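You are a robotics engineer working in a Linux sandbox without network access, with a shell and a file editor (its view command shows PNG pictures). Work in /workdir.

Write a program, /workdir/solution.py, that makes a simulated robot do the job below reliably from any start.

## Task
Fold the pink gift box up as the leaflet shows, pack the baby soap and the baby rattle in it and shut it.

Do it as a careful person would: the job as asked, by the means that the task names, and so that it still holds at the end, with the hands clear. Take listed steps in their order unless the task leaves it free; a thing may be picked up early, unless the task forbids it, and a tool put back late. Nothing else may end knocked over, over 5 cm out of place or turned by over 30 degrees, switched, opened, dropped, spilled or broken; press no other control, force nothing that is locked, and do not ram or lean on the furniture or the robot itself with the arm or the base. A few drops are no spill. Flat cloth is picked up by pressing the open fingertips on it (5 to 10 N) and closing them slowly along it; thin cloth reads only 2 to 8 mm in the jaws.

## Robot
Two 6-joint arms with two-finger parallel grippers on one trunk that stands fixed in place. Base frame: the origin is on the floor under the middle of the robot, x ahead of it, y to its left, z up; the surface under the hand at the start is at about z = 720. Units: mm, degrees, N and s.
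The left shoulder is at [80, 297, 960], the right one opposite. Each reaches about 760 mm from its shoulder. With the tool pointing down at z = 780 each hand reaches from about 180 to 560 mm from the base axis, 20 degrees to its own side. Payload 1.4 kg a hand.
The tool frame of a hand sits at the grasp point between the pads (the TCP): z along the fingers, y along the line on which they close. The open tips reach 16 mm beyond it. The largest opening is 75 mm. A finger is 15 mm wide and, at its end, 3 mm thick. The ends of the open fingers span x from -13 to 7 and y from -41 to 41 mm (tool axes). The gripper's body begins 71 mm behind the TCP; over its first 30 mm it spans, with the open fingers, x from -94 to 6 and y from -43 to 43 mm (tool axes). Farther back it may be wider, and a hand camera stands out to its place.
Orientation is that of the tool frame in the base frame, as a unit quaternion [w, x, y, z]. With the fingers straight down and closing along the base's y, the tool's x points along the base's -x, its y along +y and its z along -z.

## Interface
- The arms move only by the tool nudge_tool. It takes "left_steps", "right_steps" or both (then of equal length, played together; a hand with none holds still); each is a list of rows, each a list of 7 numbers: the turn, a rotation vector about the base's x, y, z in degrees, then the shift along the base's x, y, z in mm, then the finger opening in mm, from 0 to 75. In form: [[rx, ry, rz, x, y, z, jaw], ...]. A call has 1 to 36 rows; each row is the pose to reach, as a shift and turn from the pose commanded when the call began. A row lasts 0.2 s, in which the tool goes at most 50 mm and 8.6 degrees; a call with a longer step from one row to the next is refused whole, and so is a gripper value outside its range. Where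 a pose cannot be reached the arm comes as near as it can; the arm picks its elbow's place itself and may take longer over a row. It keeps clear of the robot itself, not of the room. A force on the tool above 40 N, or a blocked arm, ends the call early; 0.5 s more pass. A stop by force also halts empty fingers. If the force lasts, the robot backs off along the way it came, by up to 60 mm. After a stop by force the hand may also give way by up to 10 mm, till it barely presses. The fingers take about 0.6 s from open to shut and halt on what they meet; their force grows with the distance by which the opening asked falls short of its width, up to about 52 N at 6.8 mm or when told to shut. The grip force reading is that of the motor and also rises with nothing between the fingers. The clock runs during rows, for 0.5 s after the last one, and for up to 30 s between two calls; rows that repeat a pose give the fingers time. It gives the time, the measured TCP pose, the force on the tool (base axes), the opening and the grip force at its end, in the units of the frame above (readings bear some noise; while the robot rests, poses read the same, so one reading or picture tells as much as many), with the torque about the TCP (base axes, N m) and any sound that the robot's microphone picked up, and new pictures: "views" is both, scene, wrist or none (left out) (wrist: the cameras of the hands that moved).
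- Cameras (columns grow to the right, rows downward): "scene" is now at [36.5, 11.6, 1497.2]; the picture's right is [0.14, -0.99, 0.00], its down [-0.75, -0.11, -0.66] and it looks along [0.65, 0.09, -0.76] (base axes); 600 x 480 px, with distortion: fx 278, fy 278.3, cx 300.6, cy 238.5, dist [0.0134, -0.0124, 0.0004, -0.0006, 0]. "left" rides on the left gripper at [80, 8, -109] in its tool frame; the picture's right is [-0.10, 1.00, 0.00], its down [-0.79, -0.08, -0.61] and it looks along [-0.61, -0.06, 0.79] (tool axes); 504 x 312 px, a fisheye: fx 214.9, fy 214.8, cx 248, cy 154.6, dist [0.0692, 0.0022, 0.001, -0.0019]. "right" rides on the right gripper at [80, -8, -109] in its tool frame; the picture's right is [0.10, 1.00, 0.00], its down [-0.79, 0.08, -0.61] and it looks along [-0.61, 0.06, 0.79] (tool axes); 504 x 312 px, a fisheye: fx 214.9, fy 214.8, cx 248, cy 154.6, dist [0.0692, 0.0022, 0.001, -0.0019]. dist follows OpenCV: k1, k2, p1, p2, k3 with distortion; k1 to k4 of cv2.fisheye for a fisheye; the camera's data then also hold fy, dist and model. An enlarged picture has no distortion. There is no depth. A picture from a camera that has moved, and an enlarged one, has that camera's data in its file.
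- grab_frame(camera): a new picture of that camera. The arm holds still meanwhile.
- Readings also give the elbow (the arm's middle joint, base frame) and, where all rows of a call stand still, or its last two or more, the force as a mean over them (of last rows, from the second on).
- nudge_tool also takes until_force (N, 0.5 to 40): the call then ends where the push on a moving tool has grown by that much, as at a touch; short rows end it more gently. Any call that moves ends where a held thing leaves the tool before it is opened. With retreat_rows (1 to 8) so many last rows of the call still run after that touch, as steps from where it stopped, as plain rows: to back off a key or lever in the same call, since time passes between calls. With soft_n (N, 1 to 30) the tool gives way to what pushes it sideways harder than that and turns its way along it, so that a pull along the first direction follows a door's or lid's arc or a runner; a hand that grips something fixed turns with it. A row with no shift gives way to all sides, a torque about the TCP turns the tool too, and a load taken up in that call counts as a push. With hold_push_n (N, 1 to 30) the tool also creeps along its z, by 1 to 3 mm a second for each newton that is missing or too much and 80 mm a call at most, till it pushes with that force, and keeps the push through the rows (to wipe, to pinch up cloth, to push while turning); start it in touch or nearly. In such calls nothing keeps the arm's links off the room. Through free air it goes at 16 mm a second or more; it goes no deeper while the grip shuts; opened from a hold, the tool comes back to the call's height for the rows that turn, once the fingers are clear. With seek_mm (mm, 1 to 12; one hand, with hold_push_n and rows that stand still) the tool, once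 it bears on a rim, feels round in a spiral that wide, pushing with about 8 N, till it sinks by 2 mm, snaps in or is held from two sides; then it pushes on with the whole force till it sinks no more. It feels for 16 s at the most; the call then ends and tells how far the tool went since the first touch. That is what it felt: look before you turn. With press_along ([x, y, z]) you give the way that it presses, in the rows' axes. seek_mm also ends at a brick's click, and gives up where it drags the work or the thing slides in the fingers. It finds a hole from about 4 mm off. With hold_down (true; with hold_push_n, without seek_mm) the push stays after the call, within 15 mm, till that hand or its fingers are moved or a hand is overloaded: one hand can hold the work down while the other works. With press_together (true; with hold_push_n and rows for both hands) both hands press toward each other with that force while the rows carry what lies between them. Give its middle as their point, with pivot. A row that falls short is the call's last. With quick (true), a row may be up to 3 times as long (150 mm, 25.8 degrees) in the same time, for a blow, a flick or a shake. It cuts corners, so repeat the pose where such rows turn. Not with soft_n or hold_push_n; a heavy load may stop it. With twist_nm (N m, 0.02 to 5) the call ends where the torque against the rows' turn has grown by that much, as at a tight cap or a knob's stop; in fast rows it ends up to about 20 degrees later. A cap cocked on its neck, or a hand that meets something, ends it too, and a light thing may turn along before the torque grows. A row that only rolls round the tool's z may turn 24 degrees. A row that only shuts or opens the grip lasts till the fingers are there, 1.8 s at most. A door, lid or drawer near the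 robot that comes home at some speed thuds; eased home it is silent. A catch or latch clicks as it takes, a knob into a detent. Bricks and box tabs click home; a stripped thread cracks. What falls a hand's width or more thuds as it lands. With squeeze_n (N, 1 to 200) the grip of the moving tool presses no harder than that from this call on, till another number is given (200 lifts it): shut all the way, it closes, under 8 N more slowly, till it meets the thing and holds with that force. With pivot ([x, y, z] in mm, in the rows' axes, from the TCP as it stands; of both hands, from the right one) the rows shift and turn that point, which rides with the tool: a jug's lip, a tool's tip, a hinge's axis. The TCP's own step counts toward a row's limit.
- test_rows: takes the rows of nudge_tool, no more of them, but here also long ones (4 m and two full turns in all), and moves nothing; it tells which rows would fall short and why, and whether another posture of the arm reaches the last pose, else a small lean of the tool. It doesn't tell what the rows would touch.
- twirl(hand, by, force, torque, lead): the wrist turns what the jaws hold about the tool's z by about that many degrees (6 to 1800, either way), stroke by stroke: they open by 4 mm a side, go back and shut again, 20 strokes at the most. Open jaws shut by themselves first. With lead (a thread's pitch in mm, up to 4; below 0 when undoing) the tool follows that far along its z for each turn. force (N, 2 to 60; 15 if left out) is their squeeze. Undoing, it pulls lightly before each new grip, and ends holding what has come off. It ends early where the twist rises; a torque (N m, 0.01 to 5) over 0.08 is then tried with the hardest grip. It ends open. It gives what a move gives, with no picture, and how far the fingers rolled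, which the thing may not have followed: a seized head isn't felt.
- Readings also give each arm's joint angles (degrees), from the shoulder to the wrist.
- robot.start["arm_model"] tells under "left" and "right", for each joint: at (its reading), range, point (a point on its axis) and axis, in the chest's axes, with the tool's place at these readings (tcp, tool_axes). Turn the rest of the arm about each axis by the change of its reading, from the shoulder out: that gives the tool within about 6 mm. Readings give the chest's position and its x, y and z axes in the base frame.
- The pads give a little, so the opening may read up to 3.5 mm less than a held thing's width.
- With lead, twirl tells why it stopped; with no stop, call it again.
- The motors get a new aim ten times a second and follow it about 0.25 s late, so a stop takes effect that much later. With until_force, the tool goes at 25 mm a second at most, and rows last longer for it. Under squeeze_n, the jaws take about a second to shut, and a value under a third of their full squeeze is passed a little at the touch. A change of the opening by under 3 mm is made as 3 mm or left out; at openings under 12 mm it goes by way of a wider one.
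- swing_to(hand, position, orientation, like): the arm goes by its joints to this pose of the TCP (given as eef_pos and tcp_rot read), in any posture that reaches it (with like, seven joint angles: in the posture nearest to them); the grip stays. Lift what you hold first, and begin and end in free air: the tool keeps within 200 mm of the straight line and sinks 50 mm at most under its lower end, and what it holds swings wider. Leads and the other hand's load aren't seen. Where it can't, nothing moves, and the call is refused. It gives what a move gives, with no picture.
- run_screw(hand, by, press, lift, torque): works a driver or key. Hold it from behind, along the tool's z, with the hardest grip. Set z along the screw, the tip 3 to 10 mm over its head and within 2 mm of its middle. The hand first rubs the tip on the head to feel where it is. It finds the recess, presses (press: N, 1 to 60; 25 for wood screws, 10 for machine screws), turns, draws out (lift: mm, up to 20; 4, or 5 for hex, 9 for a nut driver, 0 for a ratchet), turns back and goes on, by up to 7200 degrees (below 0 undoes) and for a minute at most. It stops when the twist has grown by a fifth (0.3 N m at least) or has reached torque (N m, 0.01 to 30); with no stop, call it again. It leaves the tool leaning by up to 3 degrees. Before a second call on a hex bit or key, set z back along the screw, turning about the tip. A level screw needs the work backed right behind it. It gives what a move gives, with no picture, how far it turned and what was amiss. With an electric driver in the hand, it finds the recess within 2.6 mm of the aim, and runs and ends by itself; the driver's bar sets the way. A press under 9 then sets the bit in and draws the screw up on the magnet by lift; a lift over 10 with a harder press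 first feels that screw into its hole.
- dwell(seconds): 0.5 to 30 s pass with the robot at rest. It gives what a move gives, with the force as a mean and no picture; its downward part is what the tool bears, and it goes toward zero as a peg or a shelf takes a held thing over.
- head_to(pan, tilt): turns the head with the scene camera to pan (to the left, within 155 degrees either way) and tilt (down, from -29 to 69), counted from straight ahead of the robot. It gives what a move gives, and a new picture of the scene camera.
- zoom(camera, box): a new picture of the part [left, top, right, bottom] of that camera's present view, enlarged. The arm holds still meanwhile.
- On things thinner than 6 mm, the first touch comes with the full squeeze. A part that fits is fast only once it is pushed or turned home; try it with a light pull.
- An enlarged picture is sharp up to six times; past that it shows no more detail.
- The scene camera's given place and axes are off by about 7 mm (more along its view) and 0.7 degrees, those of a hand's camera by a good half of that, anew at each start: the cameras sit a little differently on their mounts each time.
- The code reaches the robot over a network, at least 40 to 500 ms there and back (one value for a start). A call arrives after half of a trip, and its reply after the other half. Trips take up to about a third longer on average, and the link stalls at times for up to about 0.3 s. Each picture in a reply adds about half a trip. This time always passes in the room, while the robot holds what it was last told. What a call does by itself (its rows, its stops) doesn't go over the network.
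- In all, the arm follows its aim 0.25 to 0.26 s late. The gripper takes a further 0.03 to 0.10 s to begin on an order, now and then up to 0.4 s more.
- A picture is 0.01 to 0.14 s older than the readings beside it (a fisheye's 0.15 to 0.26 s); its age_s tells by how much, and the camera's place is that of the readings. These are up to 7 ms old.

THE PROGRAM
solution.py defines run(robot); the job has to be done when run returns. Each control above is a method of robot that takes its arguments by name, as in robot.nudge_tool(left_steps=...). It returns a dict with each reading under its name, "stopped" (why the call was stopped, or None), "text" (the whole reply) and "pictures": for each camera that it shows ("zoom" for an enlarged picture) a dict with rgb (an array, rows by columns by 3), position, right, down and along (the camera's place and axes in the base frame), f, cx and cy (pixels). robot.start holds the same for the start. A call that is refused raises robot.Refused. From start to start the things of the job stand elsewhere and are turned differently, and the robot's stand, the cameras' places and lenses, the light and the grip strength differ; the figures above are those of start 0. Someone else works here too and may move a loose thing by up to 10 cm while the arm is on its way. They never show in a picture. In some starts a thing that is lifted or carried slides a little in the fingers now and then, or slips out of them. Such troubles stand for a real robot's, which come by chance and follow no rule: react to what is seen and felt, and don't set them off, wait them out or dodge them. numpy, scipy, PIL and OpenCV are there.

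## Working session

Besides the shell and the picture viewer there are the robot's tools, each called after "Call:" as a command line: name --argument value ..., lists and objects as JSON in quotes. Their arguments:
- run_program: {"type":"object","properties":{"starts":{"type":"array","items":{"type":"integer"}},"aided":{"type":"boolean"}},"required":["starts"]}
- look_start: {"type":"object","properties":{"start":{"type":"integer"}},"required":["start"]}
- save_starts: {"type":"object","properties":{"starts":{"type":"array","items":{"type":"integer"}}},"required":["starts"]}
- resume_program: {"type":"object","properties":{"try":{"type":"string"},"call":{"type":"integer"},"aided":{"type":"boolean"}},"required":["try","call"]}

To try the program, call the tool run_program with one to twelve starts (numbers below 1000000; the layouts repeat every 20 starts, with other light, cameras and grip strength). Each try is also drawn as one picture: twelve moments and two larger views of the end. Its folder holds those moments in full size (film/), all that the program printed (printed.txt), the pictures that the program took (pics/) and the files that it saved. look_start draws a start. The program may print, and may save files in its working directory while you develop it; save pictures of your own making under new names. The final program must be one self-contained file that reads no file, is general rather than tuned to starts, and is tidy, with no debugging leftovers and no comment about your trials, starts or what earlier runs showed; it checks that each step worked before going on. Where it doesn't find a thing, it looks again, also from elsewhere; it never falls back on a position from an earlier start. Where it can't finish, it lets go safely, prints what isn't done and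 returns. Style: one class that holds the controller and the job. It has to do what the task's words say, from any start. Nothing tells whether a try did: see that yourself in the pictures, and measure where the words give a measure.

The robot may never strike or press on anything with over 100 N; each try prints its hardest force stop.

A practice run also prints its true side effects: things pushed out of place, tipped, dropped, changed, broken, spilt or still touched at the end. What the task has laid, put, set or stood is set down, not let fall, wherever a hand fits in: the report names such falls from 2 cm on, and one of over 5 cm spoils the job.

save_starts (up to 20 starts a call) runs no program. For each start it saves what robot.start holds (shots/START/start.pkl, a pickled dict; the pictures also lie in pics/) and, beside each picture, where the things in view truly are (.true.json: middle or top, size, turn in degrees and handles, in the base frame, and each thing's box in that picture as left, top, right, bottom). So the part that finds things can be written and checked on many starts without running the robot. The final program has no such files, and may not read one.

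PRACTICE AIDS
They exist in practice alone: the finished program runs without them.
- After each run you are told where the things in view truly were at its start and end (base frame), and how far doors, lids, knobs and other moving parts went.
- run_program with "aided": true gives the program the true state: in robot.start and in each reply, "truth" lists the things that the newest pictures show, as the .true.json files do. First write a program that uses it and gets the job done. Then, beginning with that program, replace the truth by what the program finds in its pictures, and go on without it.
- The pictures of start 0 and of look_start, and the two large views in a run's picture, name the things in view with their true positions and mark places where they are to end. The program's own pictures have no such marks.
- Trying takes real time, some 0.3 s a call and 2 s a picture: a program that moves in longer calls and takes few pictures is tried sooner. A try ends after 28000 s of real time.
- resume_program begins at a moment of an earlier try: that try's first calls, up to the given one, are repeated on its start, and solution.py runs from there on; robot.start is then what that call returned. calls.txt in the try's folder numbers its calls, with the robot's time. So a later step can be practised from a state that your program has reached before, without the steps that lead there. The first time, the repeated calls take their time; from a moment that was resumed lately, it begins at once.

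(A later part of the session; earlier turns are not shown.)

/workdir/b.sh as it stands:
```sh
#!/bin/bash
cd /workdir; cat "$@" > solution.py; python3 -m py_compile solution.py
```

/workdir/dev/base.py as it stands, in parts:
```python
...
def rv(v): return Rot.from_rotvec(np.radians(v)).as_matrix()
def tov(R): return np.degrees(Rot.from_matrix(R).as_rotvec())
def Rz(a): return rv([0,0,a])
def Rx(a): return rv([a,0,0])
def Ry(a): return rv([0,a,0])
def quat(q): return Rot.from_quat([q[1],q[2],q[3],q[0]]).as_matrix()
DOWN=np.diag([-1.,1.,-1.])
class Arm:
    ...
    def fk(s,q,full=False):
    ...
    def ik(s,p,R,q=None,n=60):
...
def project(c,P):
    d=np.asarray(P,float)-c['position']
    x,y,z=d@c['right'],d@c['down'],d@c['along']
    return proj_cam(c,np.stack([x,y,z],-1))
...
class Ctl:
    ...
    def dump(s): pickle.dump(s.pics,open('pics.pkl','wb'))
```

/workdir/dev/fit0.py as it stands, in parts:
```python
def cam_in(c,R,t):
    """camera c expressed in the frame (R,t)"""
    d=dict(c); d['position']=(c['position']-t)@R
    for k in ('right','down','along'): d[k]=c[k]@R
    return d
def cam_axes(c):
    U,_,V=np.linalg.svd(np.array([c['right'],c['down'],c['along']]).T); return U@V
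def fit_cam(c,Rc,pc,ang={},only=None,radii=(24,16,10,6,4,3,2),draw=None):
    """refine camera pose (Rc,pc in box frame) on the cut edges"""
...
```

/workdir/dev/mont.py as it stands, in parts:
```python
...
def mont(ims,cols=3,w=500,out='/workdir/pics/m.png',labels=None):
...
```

```bash
cd /workdir; python3 dev/mont.py l 3 500 1:7; cat > dev/t3.py <<'E'
for f in ('base','model','fit0'): exec(open(f'dev/{f}.py').read())
import sys; sys.path.insert(0,'dev'); from mont import mont
out={}
for run in ('004_start0','004_start3'):
    PP=pickle.load(open(f'runs/{run}/pics.pkl','rb')); AM=PP.pop()
    T=[t for c in PP for t in (c['truth'] or []) if t['name']=='pink gift box'][0]
    Rb,tb=Rz(T['yaw']),np.array([*T['centre'][:2],720.])
    for c in PP:
        if c['tag']=='cal': h=c['cam']
        if c['tag'] not in('cal','calz'): continue
        cb=cam_in(c,Rb,tb); R0=cam_axes(cb)
        Rc,pc,i=fit_cam(c,R0,cb['position'],radii=(30,20,14,10,6,4,3,2))
        st=c['state']; p=np.array(st[h+'_eef_pos']);R=quat(st[h+'_tcp_rot']); q=np.array(st[h+'_joint angles'])[[0,1,3,4,5,6]]
        A=Arm(AM[h]); pf,Rf=A.fk(q); qc,_=A.ik(*c['cmd'][h],q)
        pt=Rb@(Rc@R0.T@((p-tb)@Rb-cb['position'])+pc)+tb
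        out.setdefault((run,h),[]).append(dict(q=q,qc=qc,p=p,R=R,Rc=Rb@Rc,pc=Rb@pc+tb,c={k:v for k,v in c.items() if k!='rgb'},i=i,AM=AM[h]))
        if run[-1]=='0': print(h[0],c['tag'],'q',q,'q-qc',q-qc,'fk',pf-p,'drot',R.T@Rb@tov(Rc@R0.T),'dtcp',pt-p,i['n'],round(i['rms'],2))
pickle.dump(out,open('dev/cal.pkl','wb'))
E
python3 dev/t3.py
```

```text
/workdir/runs/004_start3 49
l cal q [ 1.1 51.1 68.3 87.2 73.8 -2. ] q-qc [-4.4 -8.9  6.1 12.5 11.1 24.6] fk [-0.3  0.1  0.1] drot [-0.2 -1.3 -0.2] dtcp [-1.9  4.3  2.7] 321 0.23
l cal q [ 22.4  35.9  86.7  74.3 105.3  18.7] q-qc [-3.8 -8.1  2.9 16.   4.9 29.6] fk [0.4 0.3 0.2] drot [ 0.7 -1.2 -0.5] dtcp [-3.1 -1.   2. ] 362 0.24
l cal q [ 1.4 42.  72.1 78.4 73.5 97.4] q-qc [ -7.5 -14.9  17.4   7.1  -7.5  21.3] fk [ 0.1  0.2 -0.2] drot [ 1.1 -0.4  0.4] dtcp [ 1.8 -1.7  4.3] 201 0.17
l cal q [17.1 59.1 42.4 83.7 59.6 38. ] q-qc [ -3.9 -11.3   9.4  16.9   1.4  20.7] fk [ 0.  -0.2  0.1] drot [ 0.7 -1.1  0. ] dtcp [-2.2  3.3  3.6] 379 0.37
l cal q [10.6 48.4 64.7 73.6 75.7 21.4] q-qc [-4.4 -5.6  0.1 19.3  3.4 24.3] fk [ 0.1 -0.   0.5] drot [ 0.5 -0.7  0.1] dtcp [-2.1 -0.5  3.1] 325 0.25
l cal q [ 26.8  22.8 107.1  44.8  95.9  85.9] q-qc [ -6.  -15.6   9.8  14.4  -9.2  26.5] fk [-0.1  0.2 -0.3] drot [ 0.9 -0.6 -0.1] dtcp [-3.6 -0.7  2.8] 270 0.25
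l calz q [ 26.8  22.8 107.1  44.8  95.9  85.9] q-qc [ -6.  -15.6   9.8  14.4  -9.2  26.5] fk [-0.1  0.2 -0.3] drot [ 1.  -0.1 -0.1] dtcp [-3.   0.4  3.6] 264 0.19
l cal q [ 55.5  29.   98.2  55.4 134.2  -7.8] q-qc [ 2.5 -8.1  0.5 19.1  8.8 40.7] fk [-0.1  0.2 -0.1] drot [-0.1 -0.5 -0.7] dtcp [-6.4  3.3 -0. ] 335 0.23
l cal q [ 10.7  37.5  78.   82.9 101.9  60. ] q-qc [ -7.1 -11.8   6.9  13.7  -0.8  25.9] fk [-0.1 -0.1  0.2] drot [ 1.1 -0.7 -0.1] dtcp [ 0.8 -3.5  3. ] 186 0.21
l cal q [ 26.5  23.2 109.   53.8 112.5  19.1] q-qc [ -3.8 -10.3   1.3  19.3   4.3  32.1] fk [ 0.1 -0.2 -0.1] drot [ 0.4 -1.1 -0.7] dtcp [-4.8 -0.8  2.2] 298 0.29
l cal q [ 28.   28.   97.7  61.5 105.2  -4. ] q-qc [ -1.6 -11.6   4.9  13.    9.8  32.3] fk [-0.1  0.2  0. ] drot [-0.  -1.3 -0.7] dtcp [-3.7  1.2  3.1] 353 0.19
l cal q [ 36.5  20.8  95.8  53.  104.   58.9] q-qc [ -3.9 -11.4   0.7  22.4  -4.5  30.6] fk [-0.  -0.3  0.2] drot [ 0.5 -0.7 -0.2] dtcp [-4.6 -0.2  1.4] 299 0.27
l cal q [ 18.    9.2 119.8  44.6 101.9  -8.2] q-qc [ -3.  -10.9  -2.   20.2   9.1  29.7] fk [-0.3 -0.1 -0. ] drot [ 0.4 -1.3 -0.2] dtcp [-6.4  1.4  2.4] 345 0.31
l calz q [ 18.    9.2 119.8  44.6 101.9  -8.2] q-qc [ -3.  -10.9  -2.   20.2   9.1  29.7] fk [-0.3 -0.1 -0. ] drot [ 0.2 -1.  -0. ] dtcp [-5.8 -0.1  2.9] 333 0.23
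l cal q [11.7 29.9 91.8 55.  92.6 52.9] q-qc [ -6.5 -12.4   4.4  18.1  -2.1  24.7] fk [ 0.  -0.4  0.1] drot [ 0.6 -0.7  0.1] dtcp [-2.8 -2.5  4. ] 255 0.21
l cal q [ 21.6  38.6  81.7  67.1  72.8 -12.4] q-qc [ -1.4 -11.7   6.2  11.8  10.4  28.4] fk [ 0.1 -0.   0.3] drot [-0.1 -1.4  0.1] dtcp [-2.7  5.2  2.6] 345 0.26
l cal q [11.2 29.1 83.9 82.3 77.5 59.7] q-qc [-7.  -8.   3.1 17.4 -3.1 21.4] fk [ 0.   0.  -0.2] drot [ 1.3 -1.2  0.3] dtcp [-2.  -1.4  3. ] 352 0.31
l cal q [ 11.2  16.4 100.3  53.   97.7  27. ] q-qc [-6.2 -8.  -4.8 24.1  1.  27.5] fk [-0.7  0.2 -0.1] drot [ 0.7 -0.3 -0.1] dtcp [-4.  -2.2  3.4] 246 0.15
l cal q [34.9 28.3 86.8 73.3 98.1 77.3] q-qc [ -4.4 -15.3  10.1  13.7  -5.2  28.1] fk [ 0.2 -0.1  0.1] drot [ 1.3 -1.1 -0.3] dtcp [-2.6 -1.2  1.8] 339 0.23
l cal q [ 32.4  32.5  70.   83.9 101.4  93.5] q-qc [ -4.2 -18.2  15.4   8.7  -9.   28.4] fk [-0.1 -0.4 -0.1] drot [ 1.5 -0.5  0.1] dtcp [-3.7 -3.5  2.6] 283 0.26
l calz q [ 32.4  32.5  70.   83.9 101.4  93.5] q-qc [ -4.2 -18.2  15.4   8.7  -9.   28.4] fk [-0.1 -0.4 -0.1] drot [ 1.4 -0.4 -0. ] dtcp [-3.1 -3.8  2.7] 322 0.22
r cal q [43.5 64.6 35.8 62.5 81.1 29.9] q-qc [-0.3 -0.8  0.1 -0.4  0.7 -0.6] fk [-0.3  0.3 -0.1] drot [ 1.5 -2.  -0.5] dtcp [-3.  -0.3 -3.5] 261 0.21
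r cal q [37.8 60.6 62.7 35.2 58.1 21.3] q-qc [ 0.4  1.6 -1.3  1.6  1.1  0.2] fk [-0.3  0.3  0.2] drot [ 2.  -1.1 -1. ] dtcp [-5.6  0.3 -6.2] 225 0.3
r cal q [ 48.1  51.4  68.1  53.7 101.   57. ] q-qc [-0.4 -0.1  1.  -0.9 -0.7 -0.5] fk [0.1 0.3 0.2] drot [ 0.2 -2.6  0.2] dtcp [-5.1  2.6 -2.3] 359 0.22
r cal q [ 47.   56.6  44.8  55.2 105.7  25.4] q-qc [ 0.4 -1.4  1.1  0.7 -0.8  0.7] fk [-0.8  0.3  0.1] drot [ 1.2 -1.9 -0.2] dtcp [-7.9  3.3 -0.6] 248 0.21
r cal q [42.9 59.1 56.1 70.7 90.4 66.6] q-qc [ 0.4  1.4 -1.3  0.5  0.5 -0.6] fk [-0.5  0.2 -0.1] drot [-0.5 -3.1 -0.1] dtcp [-5.5  4.7 -3.9] 343 0.27
r cal q [ 41.1  73.9  16.   76.1  86.2 -31.2] q-qc [ 0.3  0.2 -1.7  0.9  0.9  0.6] fk [ 0.  -0.4  0.3] drot [ 2.8  0.6 -0.4] dtcp [-1.3  3.4  1.5] 270 0.15
r calz q [ 41.1  73.9  16.   76.1  86.2 -31.2] q-qc [ 0.3  0.2 -1.7  0.9  0.9  0.6] fk [ 0.  -0.4  0.3] drot [ 2.6  0.7 -0.4] dtcp [-0.5  3.6  1.2] 302 0.18
r cal q [ 46.8  65.4  42.2  63.8 104.9  77.4] q-qc [-0.4  1.2 -0.1 -1.1 -0.8 -0.7] fk [-0.4  0.1 -0.6] drot [-0.7 -2.5  0.3] dtcp [-5.4  3.8 -2.6] 267 0.2
r cal q [ 34.7  33.2  97.1  39.3  77.2 -22.5] q-qc [ 0.5  1.7 -1.  -0.5  0.9  0.5] fk [-0.   0.4 -0.2] drot [ 2.7  0.1 -0.6] dtcp [-2.4  0.4 -0.1] 270 0.17
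r cal q [ 48.9  54.6  75.7  67.1 110.2 -62. ] q-qc [-0.3 -1.3  0.5 -0.9 -1.   0.4] fk [-0.1 -0.3 -0. ] drot [2.3 2.  1.3] dtcp [2.4 6.2 2.5] 273 0.32
r cal q [34.6 34.3 97.4 32.9 67.6 10.8] q-qc [ 0.5  1.6 -1.1  1.2  1.1 -0.7] fk [-0.3 -0.3 -0.4] drot [ 2.2 -1.4 -1. ] dtcp [-5.4  0.7 -3.2] 304 0.18
r cal q [34.  61.  53.7 64.9 97.9 -9.3] q-qc [ 0.5 -1.3  0.9 -0.5 -1.   0.3] fk [ 0.1  0.6 -0. ] drot [ 2.4 -1.   0. ] dtcp [-3.5  3.1  1.7] 330 0.27
r cal q [ 47.7  40.2  91.1  23.6 101.  -45.1] q-qc [-0.2  1.5 -0.5  0.6 -0.2  0.3] fk [-0.2  0.5 -0.1] drot [ 2.1  1.3 -0.1] dtcp [-1.7 -0.5  3.7] 248 0.14
r calz q [ 47.7  40.2  91.1  23.6 101.  -45.1] q-qc [-0.2  1.5 -0.5  0.6 -0.2  0.3] fk [-0.2  0.5 -0.1] drot [ 2.3  1.2 -0. ] dtcp [-1.9 -0.3  3.4] 253 0.17
r cal q [47.6 50.1 58.8 46.2 87.2  2.9] q-qc [-0.1 -1.   0.3 -0.   0.9 -0.6] fk [ 0.4 -0.2  0.3] drot [ 2.4 -1.  -0.5] dtcp [-3.4 -0.5 -1.2] 271 0.25
r cal q [ 45.6  42.3  89.3  23.6  88.3 -22.8] q-qc [ 0.3  1.5 -0.7  1.1 -0.6  0.4] fk [ 0.1 -0.3 -0.1] drot [ 2.2  0.3 -0.5] dtcp [-3.9  0.6  0.5] 274 0.19
r cal q [ 35.   66.6  36.5  74.3 103.7  28.6] q-qc [ 0.3 -0.8 -0.2 -0.1 -0.8 -0.5] fk [-0.2  0.1  0.3] drot [ 1.  -2.1  0. ] dtcp [-4.5  4.3 -0.3] 234 0.18
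r cal q [ 52.7  43.3  80.1  44.2 106.1  -5.2] q-qc [-0.2  2.1 -1.2  1.3 -0.7  0.5] fk [-0.2 -0.3 -0.4] drot [ 2.5 -0.5  0.2] dtcp [-3.4  1.1  0.5] 276 0.17
r cal q [ 23.3  57.7  48.2  58.8  58.2 -40.2] q-qc [-0.1 -1.2  0.6 -0.6  1.   0.5] fk [ 0.   0.  -0.1] drot [ 2.3  1.  -0.8] dtcp [-1.  -2.1 -1.9] 304 0.15
r cal q [ 51.5  77.5  27.8  55.5 112.4 -64.4] q-qc [-0.3 -1.5  1.3  0.8 -1.2  0.3] fk [-0.  -0.5  0.1] drot [1.7 2.  0.2] dtcp [-2.   1.5  3.7] 213 0.18
r calz q [ 51.5  77.5  27.8  55.5 112.4 -64.4] q-qc [-0.3 -1.5  1.3  0.8 -1.2  0.3] fk [-0.  -0.5  0.1] drot [1.8 2.  0.2] dtcp [-1.8  1.6  3.9] 206 0.18
```

View /workdir/pics/m.png

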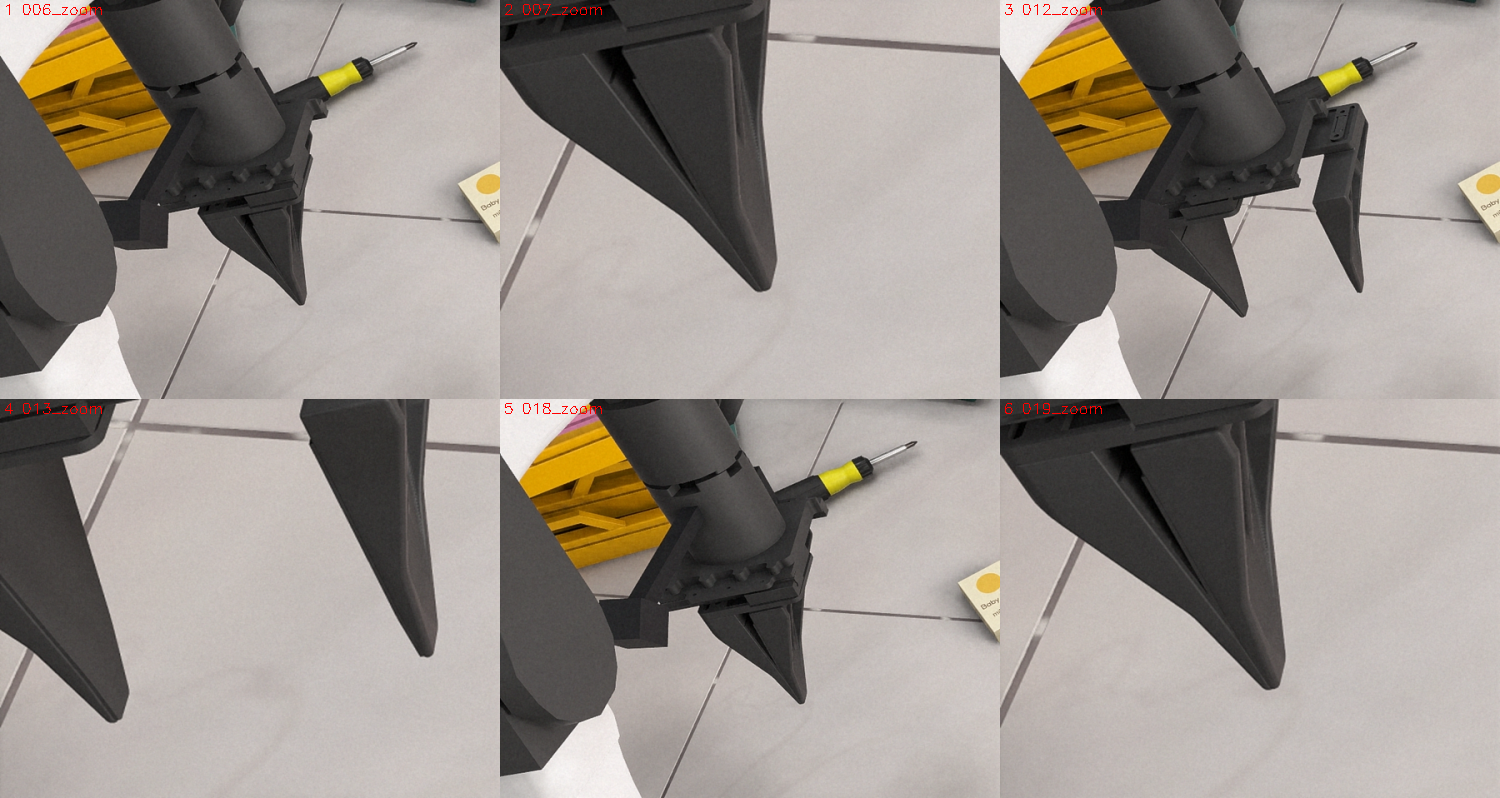

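```bash
cd /workdir; cat > dev/t4.py <<'E'
for f in ('base','model','fit0'): exec(open(f'dev/{f}.py').read())
from scipy.optimize import least_squares
np.set_printoptions(precision=2)
D=pickle.load(open('dev/cal.pkl','rb'))
for key,L in D.items():
    A=Arm(L[0]['AM']); 
    def res(x,mode,show=False):
        r=[];E=[]
        for d in L:
            q=d['q']; pf,Rf,P,Ax=A.fk(q,True)
            Rm=d['R'].T@cam_axes(d['c']); pm=d['R'].T@(d['c']['position']-d['p'])
            g=np.array([np.cross(pf-Rf@[44,0,90]-P[i],[0,0,-1])@Ax[i] for i in range(6)])/np.array([1,400,400,100,100,100])
            dq=x[:6].copy()
            if mode>=1: dq+=x[15:21]*g
            if mode>=2 and key[1]=='right': dq+=x[21:27]*np.clip((d['qc']-q)/[.3,1,.8,.6,.6,.4],-1,1)
            p,R=A.fk(q+dq); p=p+d['p']-pf; R=R@Rf.T@d['R']
            Rc=R@Rm@rv(x[9:12]); pc=p+R@(pm+x[6:9])
            pc=pc+[x[12],x[13],0]; Rc=Rz(x[14])@Rc; pc=Rz(x[14])@(pc-[430,100,0])+[430,100,0]
            er=np.radians(tov(d['Rc'].T@Rc)); ep=d['Rc'].T@(pc-d['pc'])
            C=d['i']['cov']*4+np.diag([.1]*3+[4e-6]*3)
            r+=list(np.linalg.cholesky(np.linalg.inv(C)).T@np.r_[ep,er])
            E.append(np.r_[(pc-Rc@Rm.T@pm)-(d['pc']-d['Rc']@Rm.T@pm),np.degrees(er)])
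        if show: print('   rms tcp/rot',np.sqrt((np.array(E)**2).mean(0)))
        return np.r_[r,x/np.array([2]*6+[3]*3+[.4]*3+[.3]*2+[.3]+[1]*6+[.5]*6)]
    for mode in (0,1,2):
        o=least_squares(res,np.zeros(27),args=(mode,),loss='soft_l1')
        x=o.x;print(key,mode,round(o.cost),'dq',x[:6],'cam',x[6:12],'g',x[15:21],'b',x[21:]); res(x,mode,True)
E
python3 dev/t4.py
```

```text
('004_start0', 'left') 0 87 dq [-0.03 -0.69  1.71 -1.7   0.04  0.27] cam [ 3.82  0.67 -5.64 -0.41 -0.23 -0.21] g [0. 0. 0. 0. 0. 0.] b [0. 0. 0. 0. 0. 0.]
   rms tcp/rot [1.07 1.06 0.7  0.31 0.28 0.17]
('004_start0', 'left') 1 79 dq [-0.07 -1.38  1.19 -1.22  0.04  0.15] cam [ 3.7   0.19 -3.47 -0.4  -0.23 -0.19] g [ 0.    0.54  0.47  0.49  0.41 -0.  ] b [0. 0. 0. 0. 0. 0.]
   rms tcp/rot [1.05 1.16 0.69 0.27 0.28 0.14]
('004_start0', 'left') 2 79 dq [-0.07 -1.38  1.19 -1.22  0.04  0.15] cam [ 3.7   0.19 -3.47 -0.4  -0.23 -0.19] g [ 0.    0.54  0.47  0.49  0.41 -0.  ] b [0. 0. 0. 0. 0. 0.]
   rms tcp/rot [1.05 1.16 0.69 0.27 0.28 0.14]
('004_start0', 'right') 0 138 dq [ 1.24 -0.    1.   -2.09  2.61  0.01] cam [ 2.97 -1.45 -3.87  0.21  0.14  0.19] g [0. 0. 0. 0. 0. 0.] b [0. 0. 0. 0. 0. 0.]
   rms tcp/rot [1.07 1.62 1.29 0.19 0.28 0.27]
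('004_start0', 'right') 1 125 dq [ 1.23 -1.12  1.23 -2.12  2.56 -0.06] cam [ 2.62 -1.64 -1.6   0.21  0.11  0.15] g [-0.    0.66 -0.26  0.74  0.32  0.01] b [0. 0. 0. 0. 0. 0.]
   rms tcp/rot [1.06 1.47 1.21 0.18 0.2  0.25]
('004_start0', 'right') 2 80 dq [ 1.23 -0.86  1.32 -2.19  2.56  0.  ] cam [ 2.79 -2.22 -3.55  0.17  0.06  0.14] g [ 0.    0.73 -0.7   0.72 -0.28  0.01] b [-0.19 -0.1  -0.15 -0.03 -0.22  0.  ]
   rms tcp/rot [0.52 0.71 1.09 0.18 0.15 0.21]
('004_start3', 'left') 0 111 dq [ 0.06  0.01  0.54 -1.    0.19 -0.62] cam [ 1.06  1.06  0.1  -0.23 -0.19 -0.14] g [0. 0. 0. 0. 0. 0.] b [0. 0. 0. 0. 0. 0.]
   rms tcp/rot [1.15 1.58 1.58 0.36 0.31 0.29]
('004_start3', 'left') 1 102 dq [ 0.07 -0.27  0.99 -0.65  0.11 -0.56] cam [ 1.29  0.72  1.61 -0.19 -0.05 -0.02] g [-0.    0.12 -1.18  0.76  0.32 -0.  ] b [0. 0. 0. 0. 0. 0.]
   rms tcp/rot [1.   1.52 1.63 0.37 0.29 0.27]
('004_start3', 'left') 2 102 dq [ 0.07 -0.27  0.99 -0.65  0.11 -0.56] cam [ 1.29  0.72  1.61 -0.19 -0.05 -0.02] g [-0.    0.12 -1.18  0.76  0.32 -0.  ] b [0. 0. 0. 0. 0. 0.]
   rms tcp/rot [1.   1.52 1.63 0.37 0.29 0.27]
('004_start3', 'right') 0 160 dq [-0.41  0.39  0.14  1.15  0.43 -3.36] cam [ 1.87  4.86  1.96  0.24  0.37 -0.03] g [0. 0. 0. 0. 0. 0.] b [0. 0. 0. 0. 0. 0.]
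   rms tcp/rot [1.36 1.58 1.01 0.2  0.32 0.23]
('004_start3', 'right') 1 133 dq [-0.43 -0.17  0.11  1.23  0.35 -3.49] cam [ 2.12  4.58  4.09  0.19  0.28 -0.05] g [ 0.    0.35 -0.37  1.11  0.11  0.  ] b [0. 0. 0. 0. 0. 0.]
   rms tcp/rot [1.16 1.47 1.03 0.13 0.23 0.24]
('004_start3', 'right') 2 101 dq [-0.47 -0.1   0.29  0.85  0.37 -3.5 ] cam [ 2.25  4.27  1.23  0.16  0.28 -0.04] g [-0.    0.48 -0.26  0.88 -0.18  0.01] b [-0.2  -0.09 -0.08  0.   -0.1  -0.03]
   rms tcp/rot [0.86 0.95 0.98 0.13 0.18 0.18]
```

```bash
cd /workdir
cat > dev/ctl.py <<'E'
BAND=np.array([.4,1.45,1.1,1.,.9,.55])
class Hand:
    def __init__(s,name,start):
        s.name=name; s.arm=Arm(start['arm_model'][name]); s.qc=s.arm.at.copy(); s.q=s.qc.copy(); s.jaw=75.
        s.off=np.zeros(6); s.ff=np.zeros(6); s.band=BAND.copy(); s.bias=np.zeros(6)
        s.cam_dp=np.zeros(3); s.cam_dr=np.zeros(3)
    def sag(s,q):
        p,R,P,A=s.arm.fk(q,True)
        return (np.cross(p-R@[44,0,90]-P,[0,0,-1])*A).sum(1)*[0,.5/400,0,.8/100,0,0]
    def true(s,q): return s.arm.fk(q+s.off+s.sag(q))
    def solve(s,p,R,q):
        d=s.off+s.sag(q); qt,e=s.arm.ik(p,R,q+d)
        return qt-s.off-s.sag(qt-d),e
class Ctl2:
    def __init__(s,robot):
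        s.robot=robot; s.r=robot.start; s.H={h:Hand(h,robot.start) for h in('left','right')}; s.pics=[]
    def read(s,h): return np.array(s.r[h+'_joint angles'])[[0,1,3,4,5,6]]
    def fine(s,h):
        return s.H[h].arm.ik(np.array(s.r[h+'_eef_pos'],float),quat(s.r[h+'_tcp_rot']),s.read(h))[0]*0+s.read(h)
    def pose(s,h): return s.H[h].true(s.read(h))
    def aim(s,h): return s.H[h].true(s.H[h].q)
    def line(s,h,way,v=25,w=6):
        H=s.H[h]; q=H.q; p0,R0=H.true(q); j0=H.jaw; out=[]
        for p,R,j in way:
            p=p0 if p is None else np.array(p,float); R=R0 if R is None else R; j=j0 if j is None else j
            d=tov(R@R0.T); n=int(max(1,np.ceil(np.linalg.norm(p-p0)/v),np.ceil(np.linalg.norm(d)/w)))
            for i in range(1,n+1):
                q,e=H.solve(p0+(p-p0)*i/n,rv(d*i/n)@R0,q)
                if e>1: raise RuntimeError(f'unreachable {h} {p} {q} {e}')
                out.append((q,j))
            p0,R0,j0=p,R,j
        return out
    def joints(s,h,p,R,j=None,seed=None):
        H=s.H[h]; q,e=H.solve(np.array(p,float),R,H.q if seed is None else seed)
        if e>1: raise RuntimeError(f'unreachable {h} {p} {q} {e}')
        n=int(np.ceil(max(1,abs(q-H.q).max()/4)))
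        return [(H.q+(q-H.q)*i/n,H.jaw if j is None else j) for i in range(1,n+1)]
    def play(s,paths,**kw):
        C={}
        for h,v in paths.items():
            H=s.H[h]; C[h]=[]
            for q,j in v:
                H.ff=np.clip(H.ff+(q-H.q)*12,-H.band,H.band); H.q=q; C[h].append((q+H.ff+H.bias,j))
        n=max(map(len,C.values())); hs=list(C); seq=[]; last={h:s.H[h].qc for h in hs}
        for k in range(n):
            cur={h:C[h][min(k,len(C[h])-1)] for h in hs}; m=1
            for h in hs:
                (a,A),(b,B)=s.H[h].arm.fk(last[h]),s.H[h].arm.fk(cur[h][0])
                m=max(m,int(np.ceil(max(np.linalg.norm(a-b)/45,np.linalg.norm(tov(A@B.T))/7.8))))
            seq+=[{h:(last[h]+(cur[h][0]-last[h])*i/m,cur[h][1]) for h in hs} for i in range(1,m+1)]
            last={h:cur[h][0] for h in hs}
        for k in range(0,len(seq),36):
            a={}
            for h in hs:
                H=s.H[h]; p0,R0=H.arm.fk(H.qc); a[h+'_steps']=[]
                for row in seq[k:k+36]:
                    H.qc,H.jaw=row[h]; p,R=H.arm.fk(H.qc)
                    a[h+'_steps'].append([*map(float,tov(R@R0.T)),*map(float,p-p0),float(H.jaw)])
            s.r=s.robot.nudge_tool(**a,**kw)
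            first=s.r['text'].split('time_s')[0].strip()
            if s.r['stopped'] or first: print('STOP',s.r['stopped'],first)
            if s.r['stopped']: break
        return s.r
    def go(s,h,p=None,R=None,j=None,v=25,w=6,hold=0,**kw): return s.play({h:s.line(h,[(p,R,j)]+[(None,None,None)]*hold,v,w)},**kw)
    def show(s,tag,h):
        p,R=s.pose(h); a,A=s.aim(h)
        print(tag,h[0],'t',s.r['time_s'],'p',p,'dp',p-a,'dq',s.read(h)-s.H[h].q,'F',s.r[h+'_ft_force'],s.r['stopped'] or '')
    def keep(s,r,tag=''):
        for k,c in r['pictures'].items():
            s.pics.append(dict(c,cam=k,tag=tag,state={a:b for a,b in s.r.items() if a not in('pictures','text','arm_model')},truth=r.get('truth')))
        return r
    def grab(s,cam,tag=''): return s.keep(s.robot.grab_frame(camera=cam),tag)
    def zoom(s,cam,box,tag=''): return s.keep(s.robot.zoom(camera=cam,box=[int(b) for b in box]),tag or cam)
    def dump(s): pickle.dump(s.pics,open('pics.pkl','wb'))
E
cat > dev/e3.py <<'E'
def run(robot):
    s=Ctl2(robot); rng=np.random.default_rng(1)
    s.H['left'].off=np.array([-0.07,-1.38,1.19,-1.22,0.04,0.15]); s.H['right'].off=np.array([1.23,-1.0,1.2,-2.15,2.56,0])
    s.play({'left':s.line('left',[([380,300,950],DOWN,75)]),'right':s.line('right',[([300,-350,950],DOWN,75)])})
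    s.keep(robot.head_to(pan=10,tilt=60)); c=s.pics[-1]
    p=np.array([400,150,1000.]); d=p-c['position']; d/=np.linalg.norm(d)
    z=np.cross(d,[0,0,1]); z/=np.linalg.norm(z); z=rv(d*0)@z
    for k,j in ((0,0),(1,75),(1,0)):
        best=None
        for a in range(-60,61,10):
            zz=rv(d*a)@z
            for sg in (1,-1):
                R=np.c_[np.cross(sg*d,zz),sg*d,zz] if k==0 else np.c_[sg*d,np.cross(zz,sg*d),zz]
                q,e=s.H['left'].solve(p,R,np.array([20,30,90,0,60,0.])); rg=s.H['left'].arm.rng
                m=np.minimum(q-rg[:,0],rg[:,1]-q).min()-e-abs(a)*.2
                if best is None or m>best[0]: best=m,R,q,a,sg
        print(best[0],best[2:]); R=best[1]
        s.play({'left':s.joints('left',p,R,j,best[2])}); s.r=robot.dwell(seconds=.6); s.show('g','left')
        pp,RR=s.pose('left'); u,v=project(c,pp-RR[:,2]*70); s.zoom('scene',[u-85,v-68,u+85,v+68],'grip')
        u,v=project(c,pp-RR[:,2]*10); s.zoom('scene',[u-30,v-24,u+30,v+24],'grip')
    s.play({'left':s.joints('left',[420,120,830],Rz(-30)@DOWN,75)}); s.r=robot.dwell(seconds=.6)
    s.zoom('left',[170,100,330,200],'tips'); s.go('left',j=0,hold=5); s.zoom('left',[200,100,300,162],'tips')
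    h='left'; p=np.array([420,120,830.])
    for k in range(16):
        L=[40,15,5,2][k//4]; d=rng.normal(size=3); d*=L/np.linalg.norm(d); p=p+d
        s.go(h,p,v=8); s.show(L,h)
        if k%8==0: s.r=robot.dwell(seconds=5); s.show('dw',h)
    s.dump()
E
./b.sh dev/base.py dev/ctl.py dev/e3.py
```

```text
(no output)
```

Call:
run_program --starts '[0]'

```text
start 0: the program ran to its end; ended at 66 s after 37 calls; force stops 0; side effects: none; picture: runs/005_start0/film.png
truly, at the start (base frame, mm): pink gift box middle [429.0, 115.0, 721.0], turned 178.0 degrees; baby soap middle [547.0, 313.0, 729.0], turned 113.0 degrees; pink gift box inside top [429.0, 113.0, 723.0], turned 178.0 degrees; baby rattle middle [533.0, -309.0, 729.0], turned 130.0 degrees; pink gift box inner wall middle [434.0, 268.0, 721.0], turned to -0.0 degrees (shut 90.0, open 0.0); pink gift box wall top middle [433.0, 238.0, 721.0], turned to -0.0 degrees (shut 90.0, open 0.0); pink gift box front wall middle [432.0, 208.0, 721.0], turned to -0.0 degrees (shut 90.0, open 0.0); pink gift box right front ear middle [319.0, 211.0, 721.0], turned to -0.0 degrees (shut 90.0, open 0.0); pink gift box left front ear middle [545.0, 204.0, 721.0], turned to -0.0 degrees (shut 90.0, open 0.0); pink gift box right side middle [316.0, 119.0, 721.0], turned to -0.0 degrees (shut 90.0, open 0.0); pink gift box left side middle [542.0, 112.0, 721.0], turned to -0.0 degrees (shut 90.0, open 0.0); pink gift box back wall middle [426.0, 22.0, 721.0], turned to -0.0 degrees (shut 90.0, open 0.0); pink gift box right back ear middle [313.0, 26.0, 721.0], turned to 0.0 degrees (shut 90.0, open 0.0); pink gift box left back ear middle [539.0, 19.0, 721.0], turned to 0.0 degrees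 (shut 90.0, open 0.0); pink gift box lid middle [423.0, -66.0, 721.0], turned to -0.0 degrees (shut 90.0, open 0.0); pink gift box right lid wing middle [321.0, -66.0, 721.0], turned to 0.0 degrees (shut 90.0, open 0.0)
truly, at the end (base frame, mm): pink gift box middle [429.0, 115.0, 721.0], turned 178.0 degrees; baby soap middle [547.0, 313.0, 729.0], turned 113.0 degrees; pink gift box inside top [429.0, 113.0, 723.0], turned 178.0 degrees; baby rattle middle [533.0, -309.0, 729.0], turned 130.0 degrees; pink gift box front wall middle [432.0, 208.0, 721.0], turned to -0.0 degrees (shut 90.0, open 0.0); pink gift box wall top middle [433.0, 238.0, 721.0], turned to -0.0 degrees (shut 90.0, open 0.0); pink gift box right front ear middle [319.0, 211.0, 721.0], turned to -0.0 degrees (shut 90.0, open 0.0); pink gift box inner wall middle [434.0, 268.0, 721.0], turned to -0.0 degrees (shut 90.0, open 0.0); pink gift box right side middle [316.0, 119.0, 721.0], turned to -0.0 degrees (shut 90.0, open 0.0); pink gift box left front ear middle [545.0, 204.0, 721.0], turned to -0.0 degrees (shut 90.0, open 0.0); pink gift box left side middle [542.0, 112.0, 721.0], turned to -0.0 degrees (shut 90.0, open 0.0); pink gift box back wall middle [426.0, 22.0, 721.0], turned to -0.0 degrees (shut 90.0, open 0.0); pink gift box right back ear middle [313.0, 26.0, 721.0], turned to 0.0 degrees (shut 90.0, open 0.0); pink gift box left back ear middle [539.0, 19.0, 721.0], turned to 0.0 degrees (shut 90.0, open 0.0); pink gift box lid flap middle [420.0, -149.0, 721.0], turned to 0.0 degrees (shut 90.0, open 0.0); pink gift box lid middle [423.0, -66.0, 721.0], turned to -0.0 degrees (shut 90.0, open 0.0)
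truly, parts that move: pink gift box inner wall turns from 90 (shut) to 0 (open) degrees: -0 at the start, -0 to -0 on the way, -0 at the end; pink gift box wall top turns from 90 (shut) to 0 (open) degrees: -0 at the start, -0 to -0 on the way, -0 at the end; pink gift box front wall turns from 90 (shut) to 0 (open) degrees: -0 at the start, -0 to -0 on the way, -0 at the end; pink gift box right front ear turns from 90 (shut) to 0 (open) degrees: -0 at the start, -0 to -0 on the way, -0 at the end; pink gift box left front ear turns from 90 (shut) to 0 (open) degrees: -0 at the start, -0 to -0 on the way, -0 at the end; pink gift box right side turns from 90 (shut) to 0 (open) degrees: -0 at the start, -0 to -0 on the way, -0 at the end; pink gift box left side turns from 90 (shut) to 0 (open) degrees: -0 at the start, -0 to -0 on the way, -0 at the end; pink gift box back wall turns from 90 (shut) to 0 (open) degrees: -0 at the start, -0 to -0 on the way, -0 at the end
77966 (array([ -3.2,  13.1, 139.3, -62.2,  16.8,  50.1]), 0, 1)
g l t 12.6 p [397.9 150.6 999.2] dp [-2.1  0.6 -0.8] dq [-0.1 -0.2  0.4  0.1 -0.3 -0.1] F [3.6, -0.6, -0.9] 
18.84570417099874 (array([  0.9,   0.3, 152.2, -62.2,  20.9, -39.9]), 0, 1)
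g l t 20.1 p [ 398.4  149.1 1002.7] dp [-1.6 -0.9  2.7] dq [ 0.2 -0.6  0.4 -0.6  0.3  0.2] F [3.7, 0.6, 0.0] 
18.84570417099874 (array([  0.9,   0.3, 152.2, -62.2,  20.9, -39.9]), 0, 1)
g l t 23.8 p [ 398.5  149.4 1002.7] dp [-1.5 -0.6  2.7] dq [ 0.2 -0.7  0.5 -0.6  0.5  0.2] F [3.7, -0.1, -1.1] 
40 l t 37.6 p [433.6 156.5 842.8] dp [-1.   1.9 -1.1] dq [-0.1  0.2 -0.1  0.3  0.4  0.4] F [-1.1, 0.2, -2.3] 
dw l t 43.2 p [434.4 157.1 844.5] dp [-0.2  2.5  0.6] dq [-0.2  0.  -0.2  0.4  0.4  0.2] F [0.5, -0.3, -2.2] 
40 l t 44.9 p [403.3 179.  852.4] dp [ 0.3  2.4 -2.3] dq [-0.2  0.3  0.1 -0.2  0.4 -0. ] F [4.5, -1.6, 0.5] 
40 l t 46.8 p [379.3 204.9 870.5] dp [ 1.   1.6 -1. ] dq [-0.1 -0.1  0.3 -0.5  0.4  0. ] F [3.4, -1.5, -1.2] 
40 l t 48.5 p [396.4 207.1 904.8] dp [-0.8  2.  -1.8] dq [-0.1 -0.1  0.6 -0.3  0.4  0.1] F [-5.9, 0.7, -1.2] 
15 l t 49.6 p [384.2 203.5 897.7] dp [-0.6  1.2 -0.9] dq [ 0.1  0.1  0.1  0.1  0.4 -0.2] F [5.1, -1.8, 1.0] 
15 l t 50.8 p [400.8 205.7 889.5] dp [ 2.5  2.5 -2.5] dq [-0.3  0.2  0.2 -0.8  0.4 -0.1] F [-6.8, 2.2, -1.4] 
15 l t 51.9 p [383.4 199.7 892.4] dp [-0.7  1.2  0.2] dq [ 0.1 -0.4  0.5 -0.3  0.4 -0.3] F [5.2, -1.0, -0.2] 
15 l t 53.0 p [379.1 212.5 901.3] dp [-2.4  2.3  0.1] dq [-0.  -0.3  0.5  0.1  0.5  0.4] F [4.5, -2.4, 0.8] 
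5 l t 53.8 p [376.4 209.5 899.8] dp [-1.1  2.1 -1.1] dq [-0.  -0.1  0.4 -0.1  0.4 -0.2] F [4.8, -1.2, 0.4] 
dw l t 59.5 p [377.6 207.7 899.7] dp [ 0.1  0.4 -1.3] dq [ 0.2 -0.2  0.5 -0.6  0.4 -0. ] F [5.4, -1.6, 0.2] 
5 l t 60.4 p [374.9 210.5 901.3] dp [ 1.4  1.1 -1.8] dq [-0.  -0.   0.4 -0.8  0.4 -0. ] F [3.7, -2.0, 0.2] 
5 l t 61.3 p [375.9 208.3 901.2] dp [-1.9  1.2 -1.1] dq [ 0.1 -0.1  0.5 -0.1  0.4 -0. ] F [-4.3, 1.8, -1.6] 
5 l t 62.1 p [379.6 209.6 902.3] dp [-2.8  1.  -1.5] dq [0.2 0.  0.4 0.2 0.4 0.3] F [-5.7, 1.5, -1.2] 
2 l t 63.0 p [378.9 208.5 902.2] dp [-2.9  1.9 -1.7] dq [0.1 0.1 0.4 0.3 0.4 0.1] F [-5.4, 2.4, -1.3] 
2 l t 63.9 p [381.1 206.  901.2] dp [-0.8  1.1 -1.8] dq [ 0.1  0.3  0.   0.2  0.4 -0.2] F [-5.5, 2.3, -1.2] 
2 l t 64.8 p [382.1 203.6 900.6] dp [ 0.3  0.6 -2.2] dq [ 0.1  0.4 -0.  -0.   0.4 -0.2] F [-4.9, 2.0, -1.4] 
2 l t 65.7 p [383.4 203.7 898.3] dp [ 1.3  0.6 -2.5] dq [ 0.1  0.5 -0.1 -0.3  0.4 -0. ] F [0.0, -0.1, 1.2]
```

```bash
cd /workdir; cat > dev/t5.py <<'E'
for f in ('base','ctl'): exec(open(f'dev/{f}.py').read())
import sys; sys.path.insert(0,'dev'); from mont import mont
PP=pickle.load(open('runs/005_start0/pics.pkl','rb')); st=pickle.load(open('shots/0/start.pkl','rb'))
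H=Hand('left',st); H.off=np.array([-0.07,-1.38,1.19,-1.22,0.04,0.15])
ims=[]
for k,c in enumerate(PP[1:7]):
    if k in (4,): continue
    p,R=H.true(np.array(c['state']['left_joint angles'])[[0,1,3,4,5,6]])
    S=2.2 if k%2==0 else 7; n=500
    a=(np.arange(n)-n/2)/S; b=(np.arange(n)-n)/S+30
    A,B=np.meshgrid(a,b); 
    W=p+(A[...,None]-(20 if k==0 else 0))*R[:,0 if k<2 else 1]+B[...,None]*R[:,2]
    uv=project(c,W).astype(np.float32); im=cv2.remap(c['rgb'],uv[...,0],uv[...,1],cv2.INTER_CUBIC)[...,::-1]
    im=(255*(im/255.)**.6).astype(np.uint8).copy()
    st_=20 if S<3 else 10
    for v in range(-200,200,st_):
        u=int((v+(20 if k==0 else 0))*S+n/2); cv2.line(im,(u,0),(u,n),(255,200,0) if v else (0,0,255),1) if v%(2*st_)==0 else 0; cv2.putText(im,str(v),(u-10,n-3),0,.33,(255,0,0))
        u=int((v-30)*S+n); cv2.line(im,(0,u),(n,u),(255,200,0) if v else (0,0,255),1) if v%(2*st_)==0 else 0; cv2.putText(im,str(v),(0,u),0,.33,(255,0,0))
    ims.append(im)
ims.append(PP[7]['rgb'][...,::-1])
mont([ims[i] for i in (0,1,5,2,3,4)],3,500)
E
python3 dev/t5.py
```

```text
(no output)
```

View /workdir/pics/m.png

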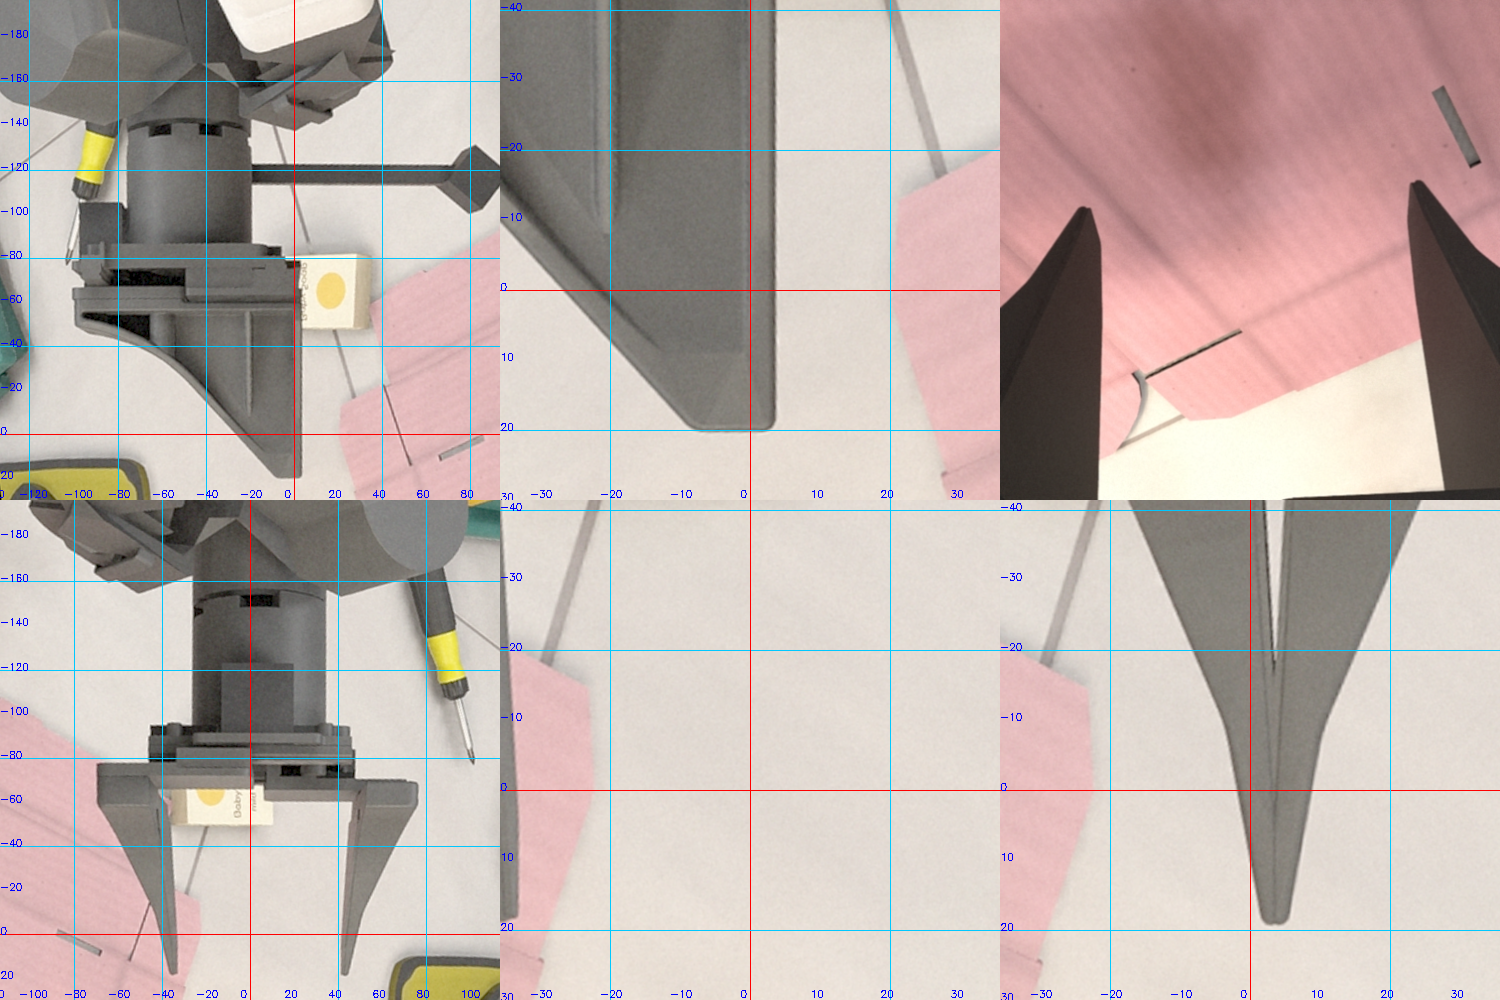

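```bash
cd /workdir
cat > dev/aid.py <<'E'
TN={'inner wall':'inner','wall top':'top','front wall':'front','right front ear':'earFR','left front ear':'earFL','right side':'sideR','left side':'sideL','back wall':'back','right back ear':'earBR','left back ear':'earBL','lid':'lid','right lid wing':'wingR','left lid wing':'wingL','lid flap':'flap'}
def truth(r):
    a={};b=None
    for t in r.get('truth') or []:
        if t['name']=='pink gift box': b=(t['centre'],t['yaw'],t['tilt'])
        elif t['name'][14:] in TN: a[TN[t['name'][14:]]]=t['now']
    return b,a
def tr(r,tag=''):
    b,a=truth(r); print('   TRUE',tag,r.get('time_s'),b,{k:v for k,v in a.items() if abs(v)>.5})
E
cat > dev/e4.py <<'E'
def run(robot):
    s=Ctl2(robot)
    s.H['left'].off=np.array([-0.07,-1.38,1.19,-1.22,0.04,0.15]); s.H['right'].off=np.array([1.23,-1.0,1.2,-2.15,2.56,0])
    Rb,tb=Rz(178.1),np.array([429,115,720.])
    W=lambda x,y,z:Rb@[x,y,z]+tb
    s.keep(robot.head_to(pan=10,tilt=60)); c=s.pics[-1]
    def snap():
        u,v=project(c,W(50,0,30)); s.zoom('scene',[u-75,v-60,u+75,v+60])
    RR=Rx(25)@Rz(90)@DOWN; RL=Rx(-15)@Ry(-25)@DOWN
    tip=lambda P,R:P-R@[6,0,16]
    s.play({'left':s.joints('left',tip(W(155,-30,60),RL),RL,0),'right':s.joints('right',W(-20,55,120),RR,40)})
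    s.go('right',tip(W(-20,55,10),RR),v=15); s.show('',"right")
    for z in (5,0,-5,-10,-15): s.go('right',tip(W(-20,55,z),RR),v=3); s.show(z,"right")
    s.go('left',tip(W(152,-30,10),RL),v=15); s.show('','left')
    for z in (4,0,-4,-6): s.go('left',tip(W(152,-30,z),RL),v=3); s.show(z,'left')
    snap()
    for x in (146,140,135,130,125): s.go('left',tip(W(x,-30,-3),RL),v=3); s.show(x,'left'); tr(s.r)
    snap()
    for x,z in ((125,2),(125,7),(123,14),(120,22),(112,32),(100,40)): s.go('left',tip(W(x,-30,z),RL),v=3); s.show((x,z),'left'); tr(s.r)
    snap()
    s.go('left',tip(W(160,-30,50),RL),v=10); tr(s.r); snap()
    s.r=robot.dwell(seconds=10); tr(s.r)
    s.dump()
E
./b.sh dev/base.py dev/ctl.py dev/aid.py dev/e4.py
```

```text
(no output)
```

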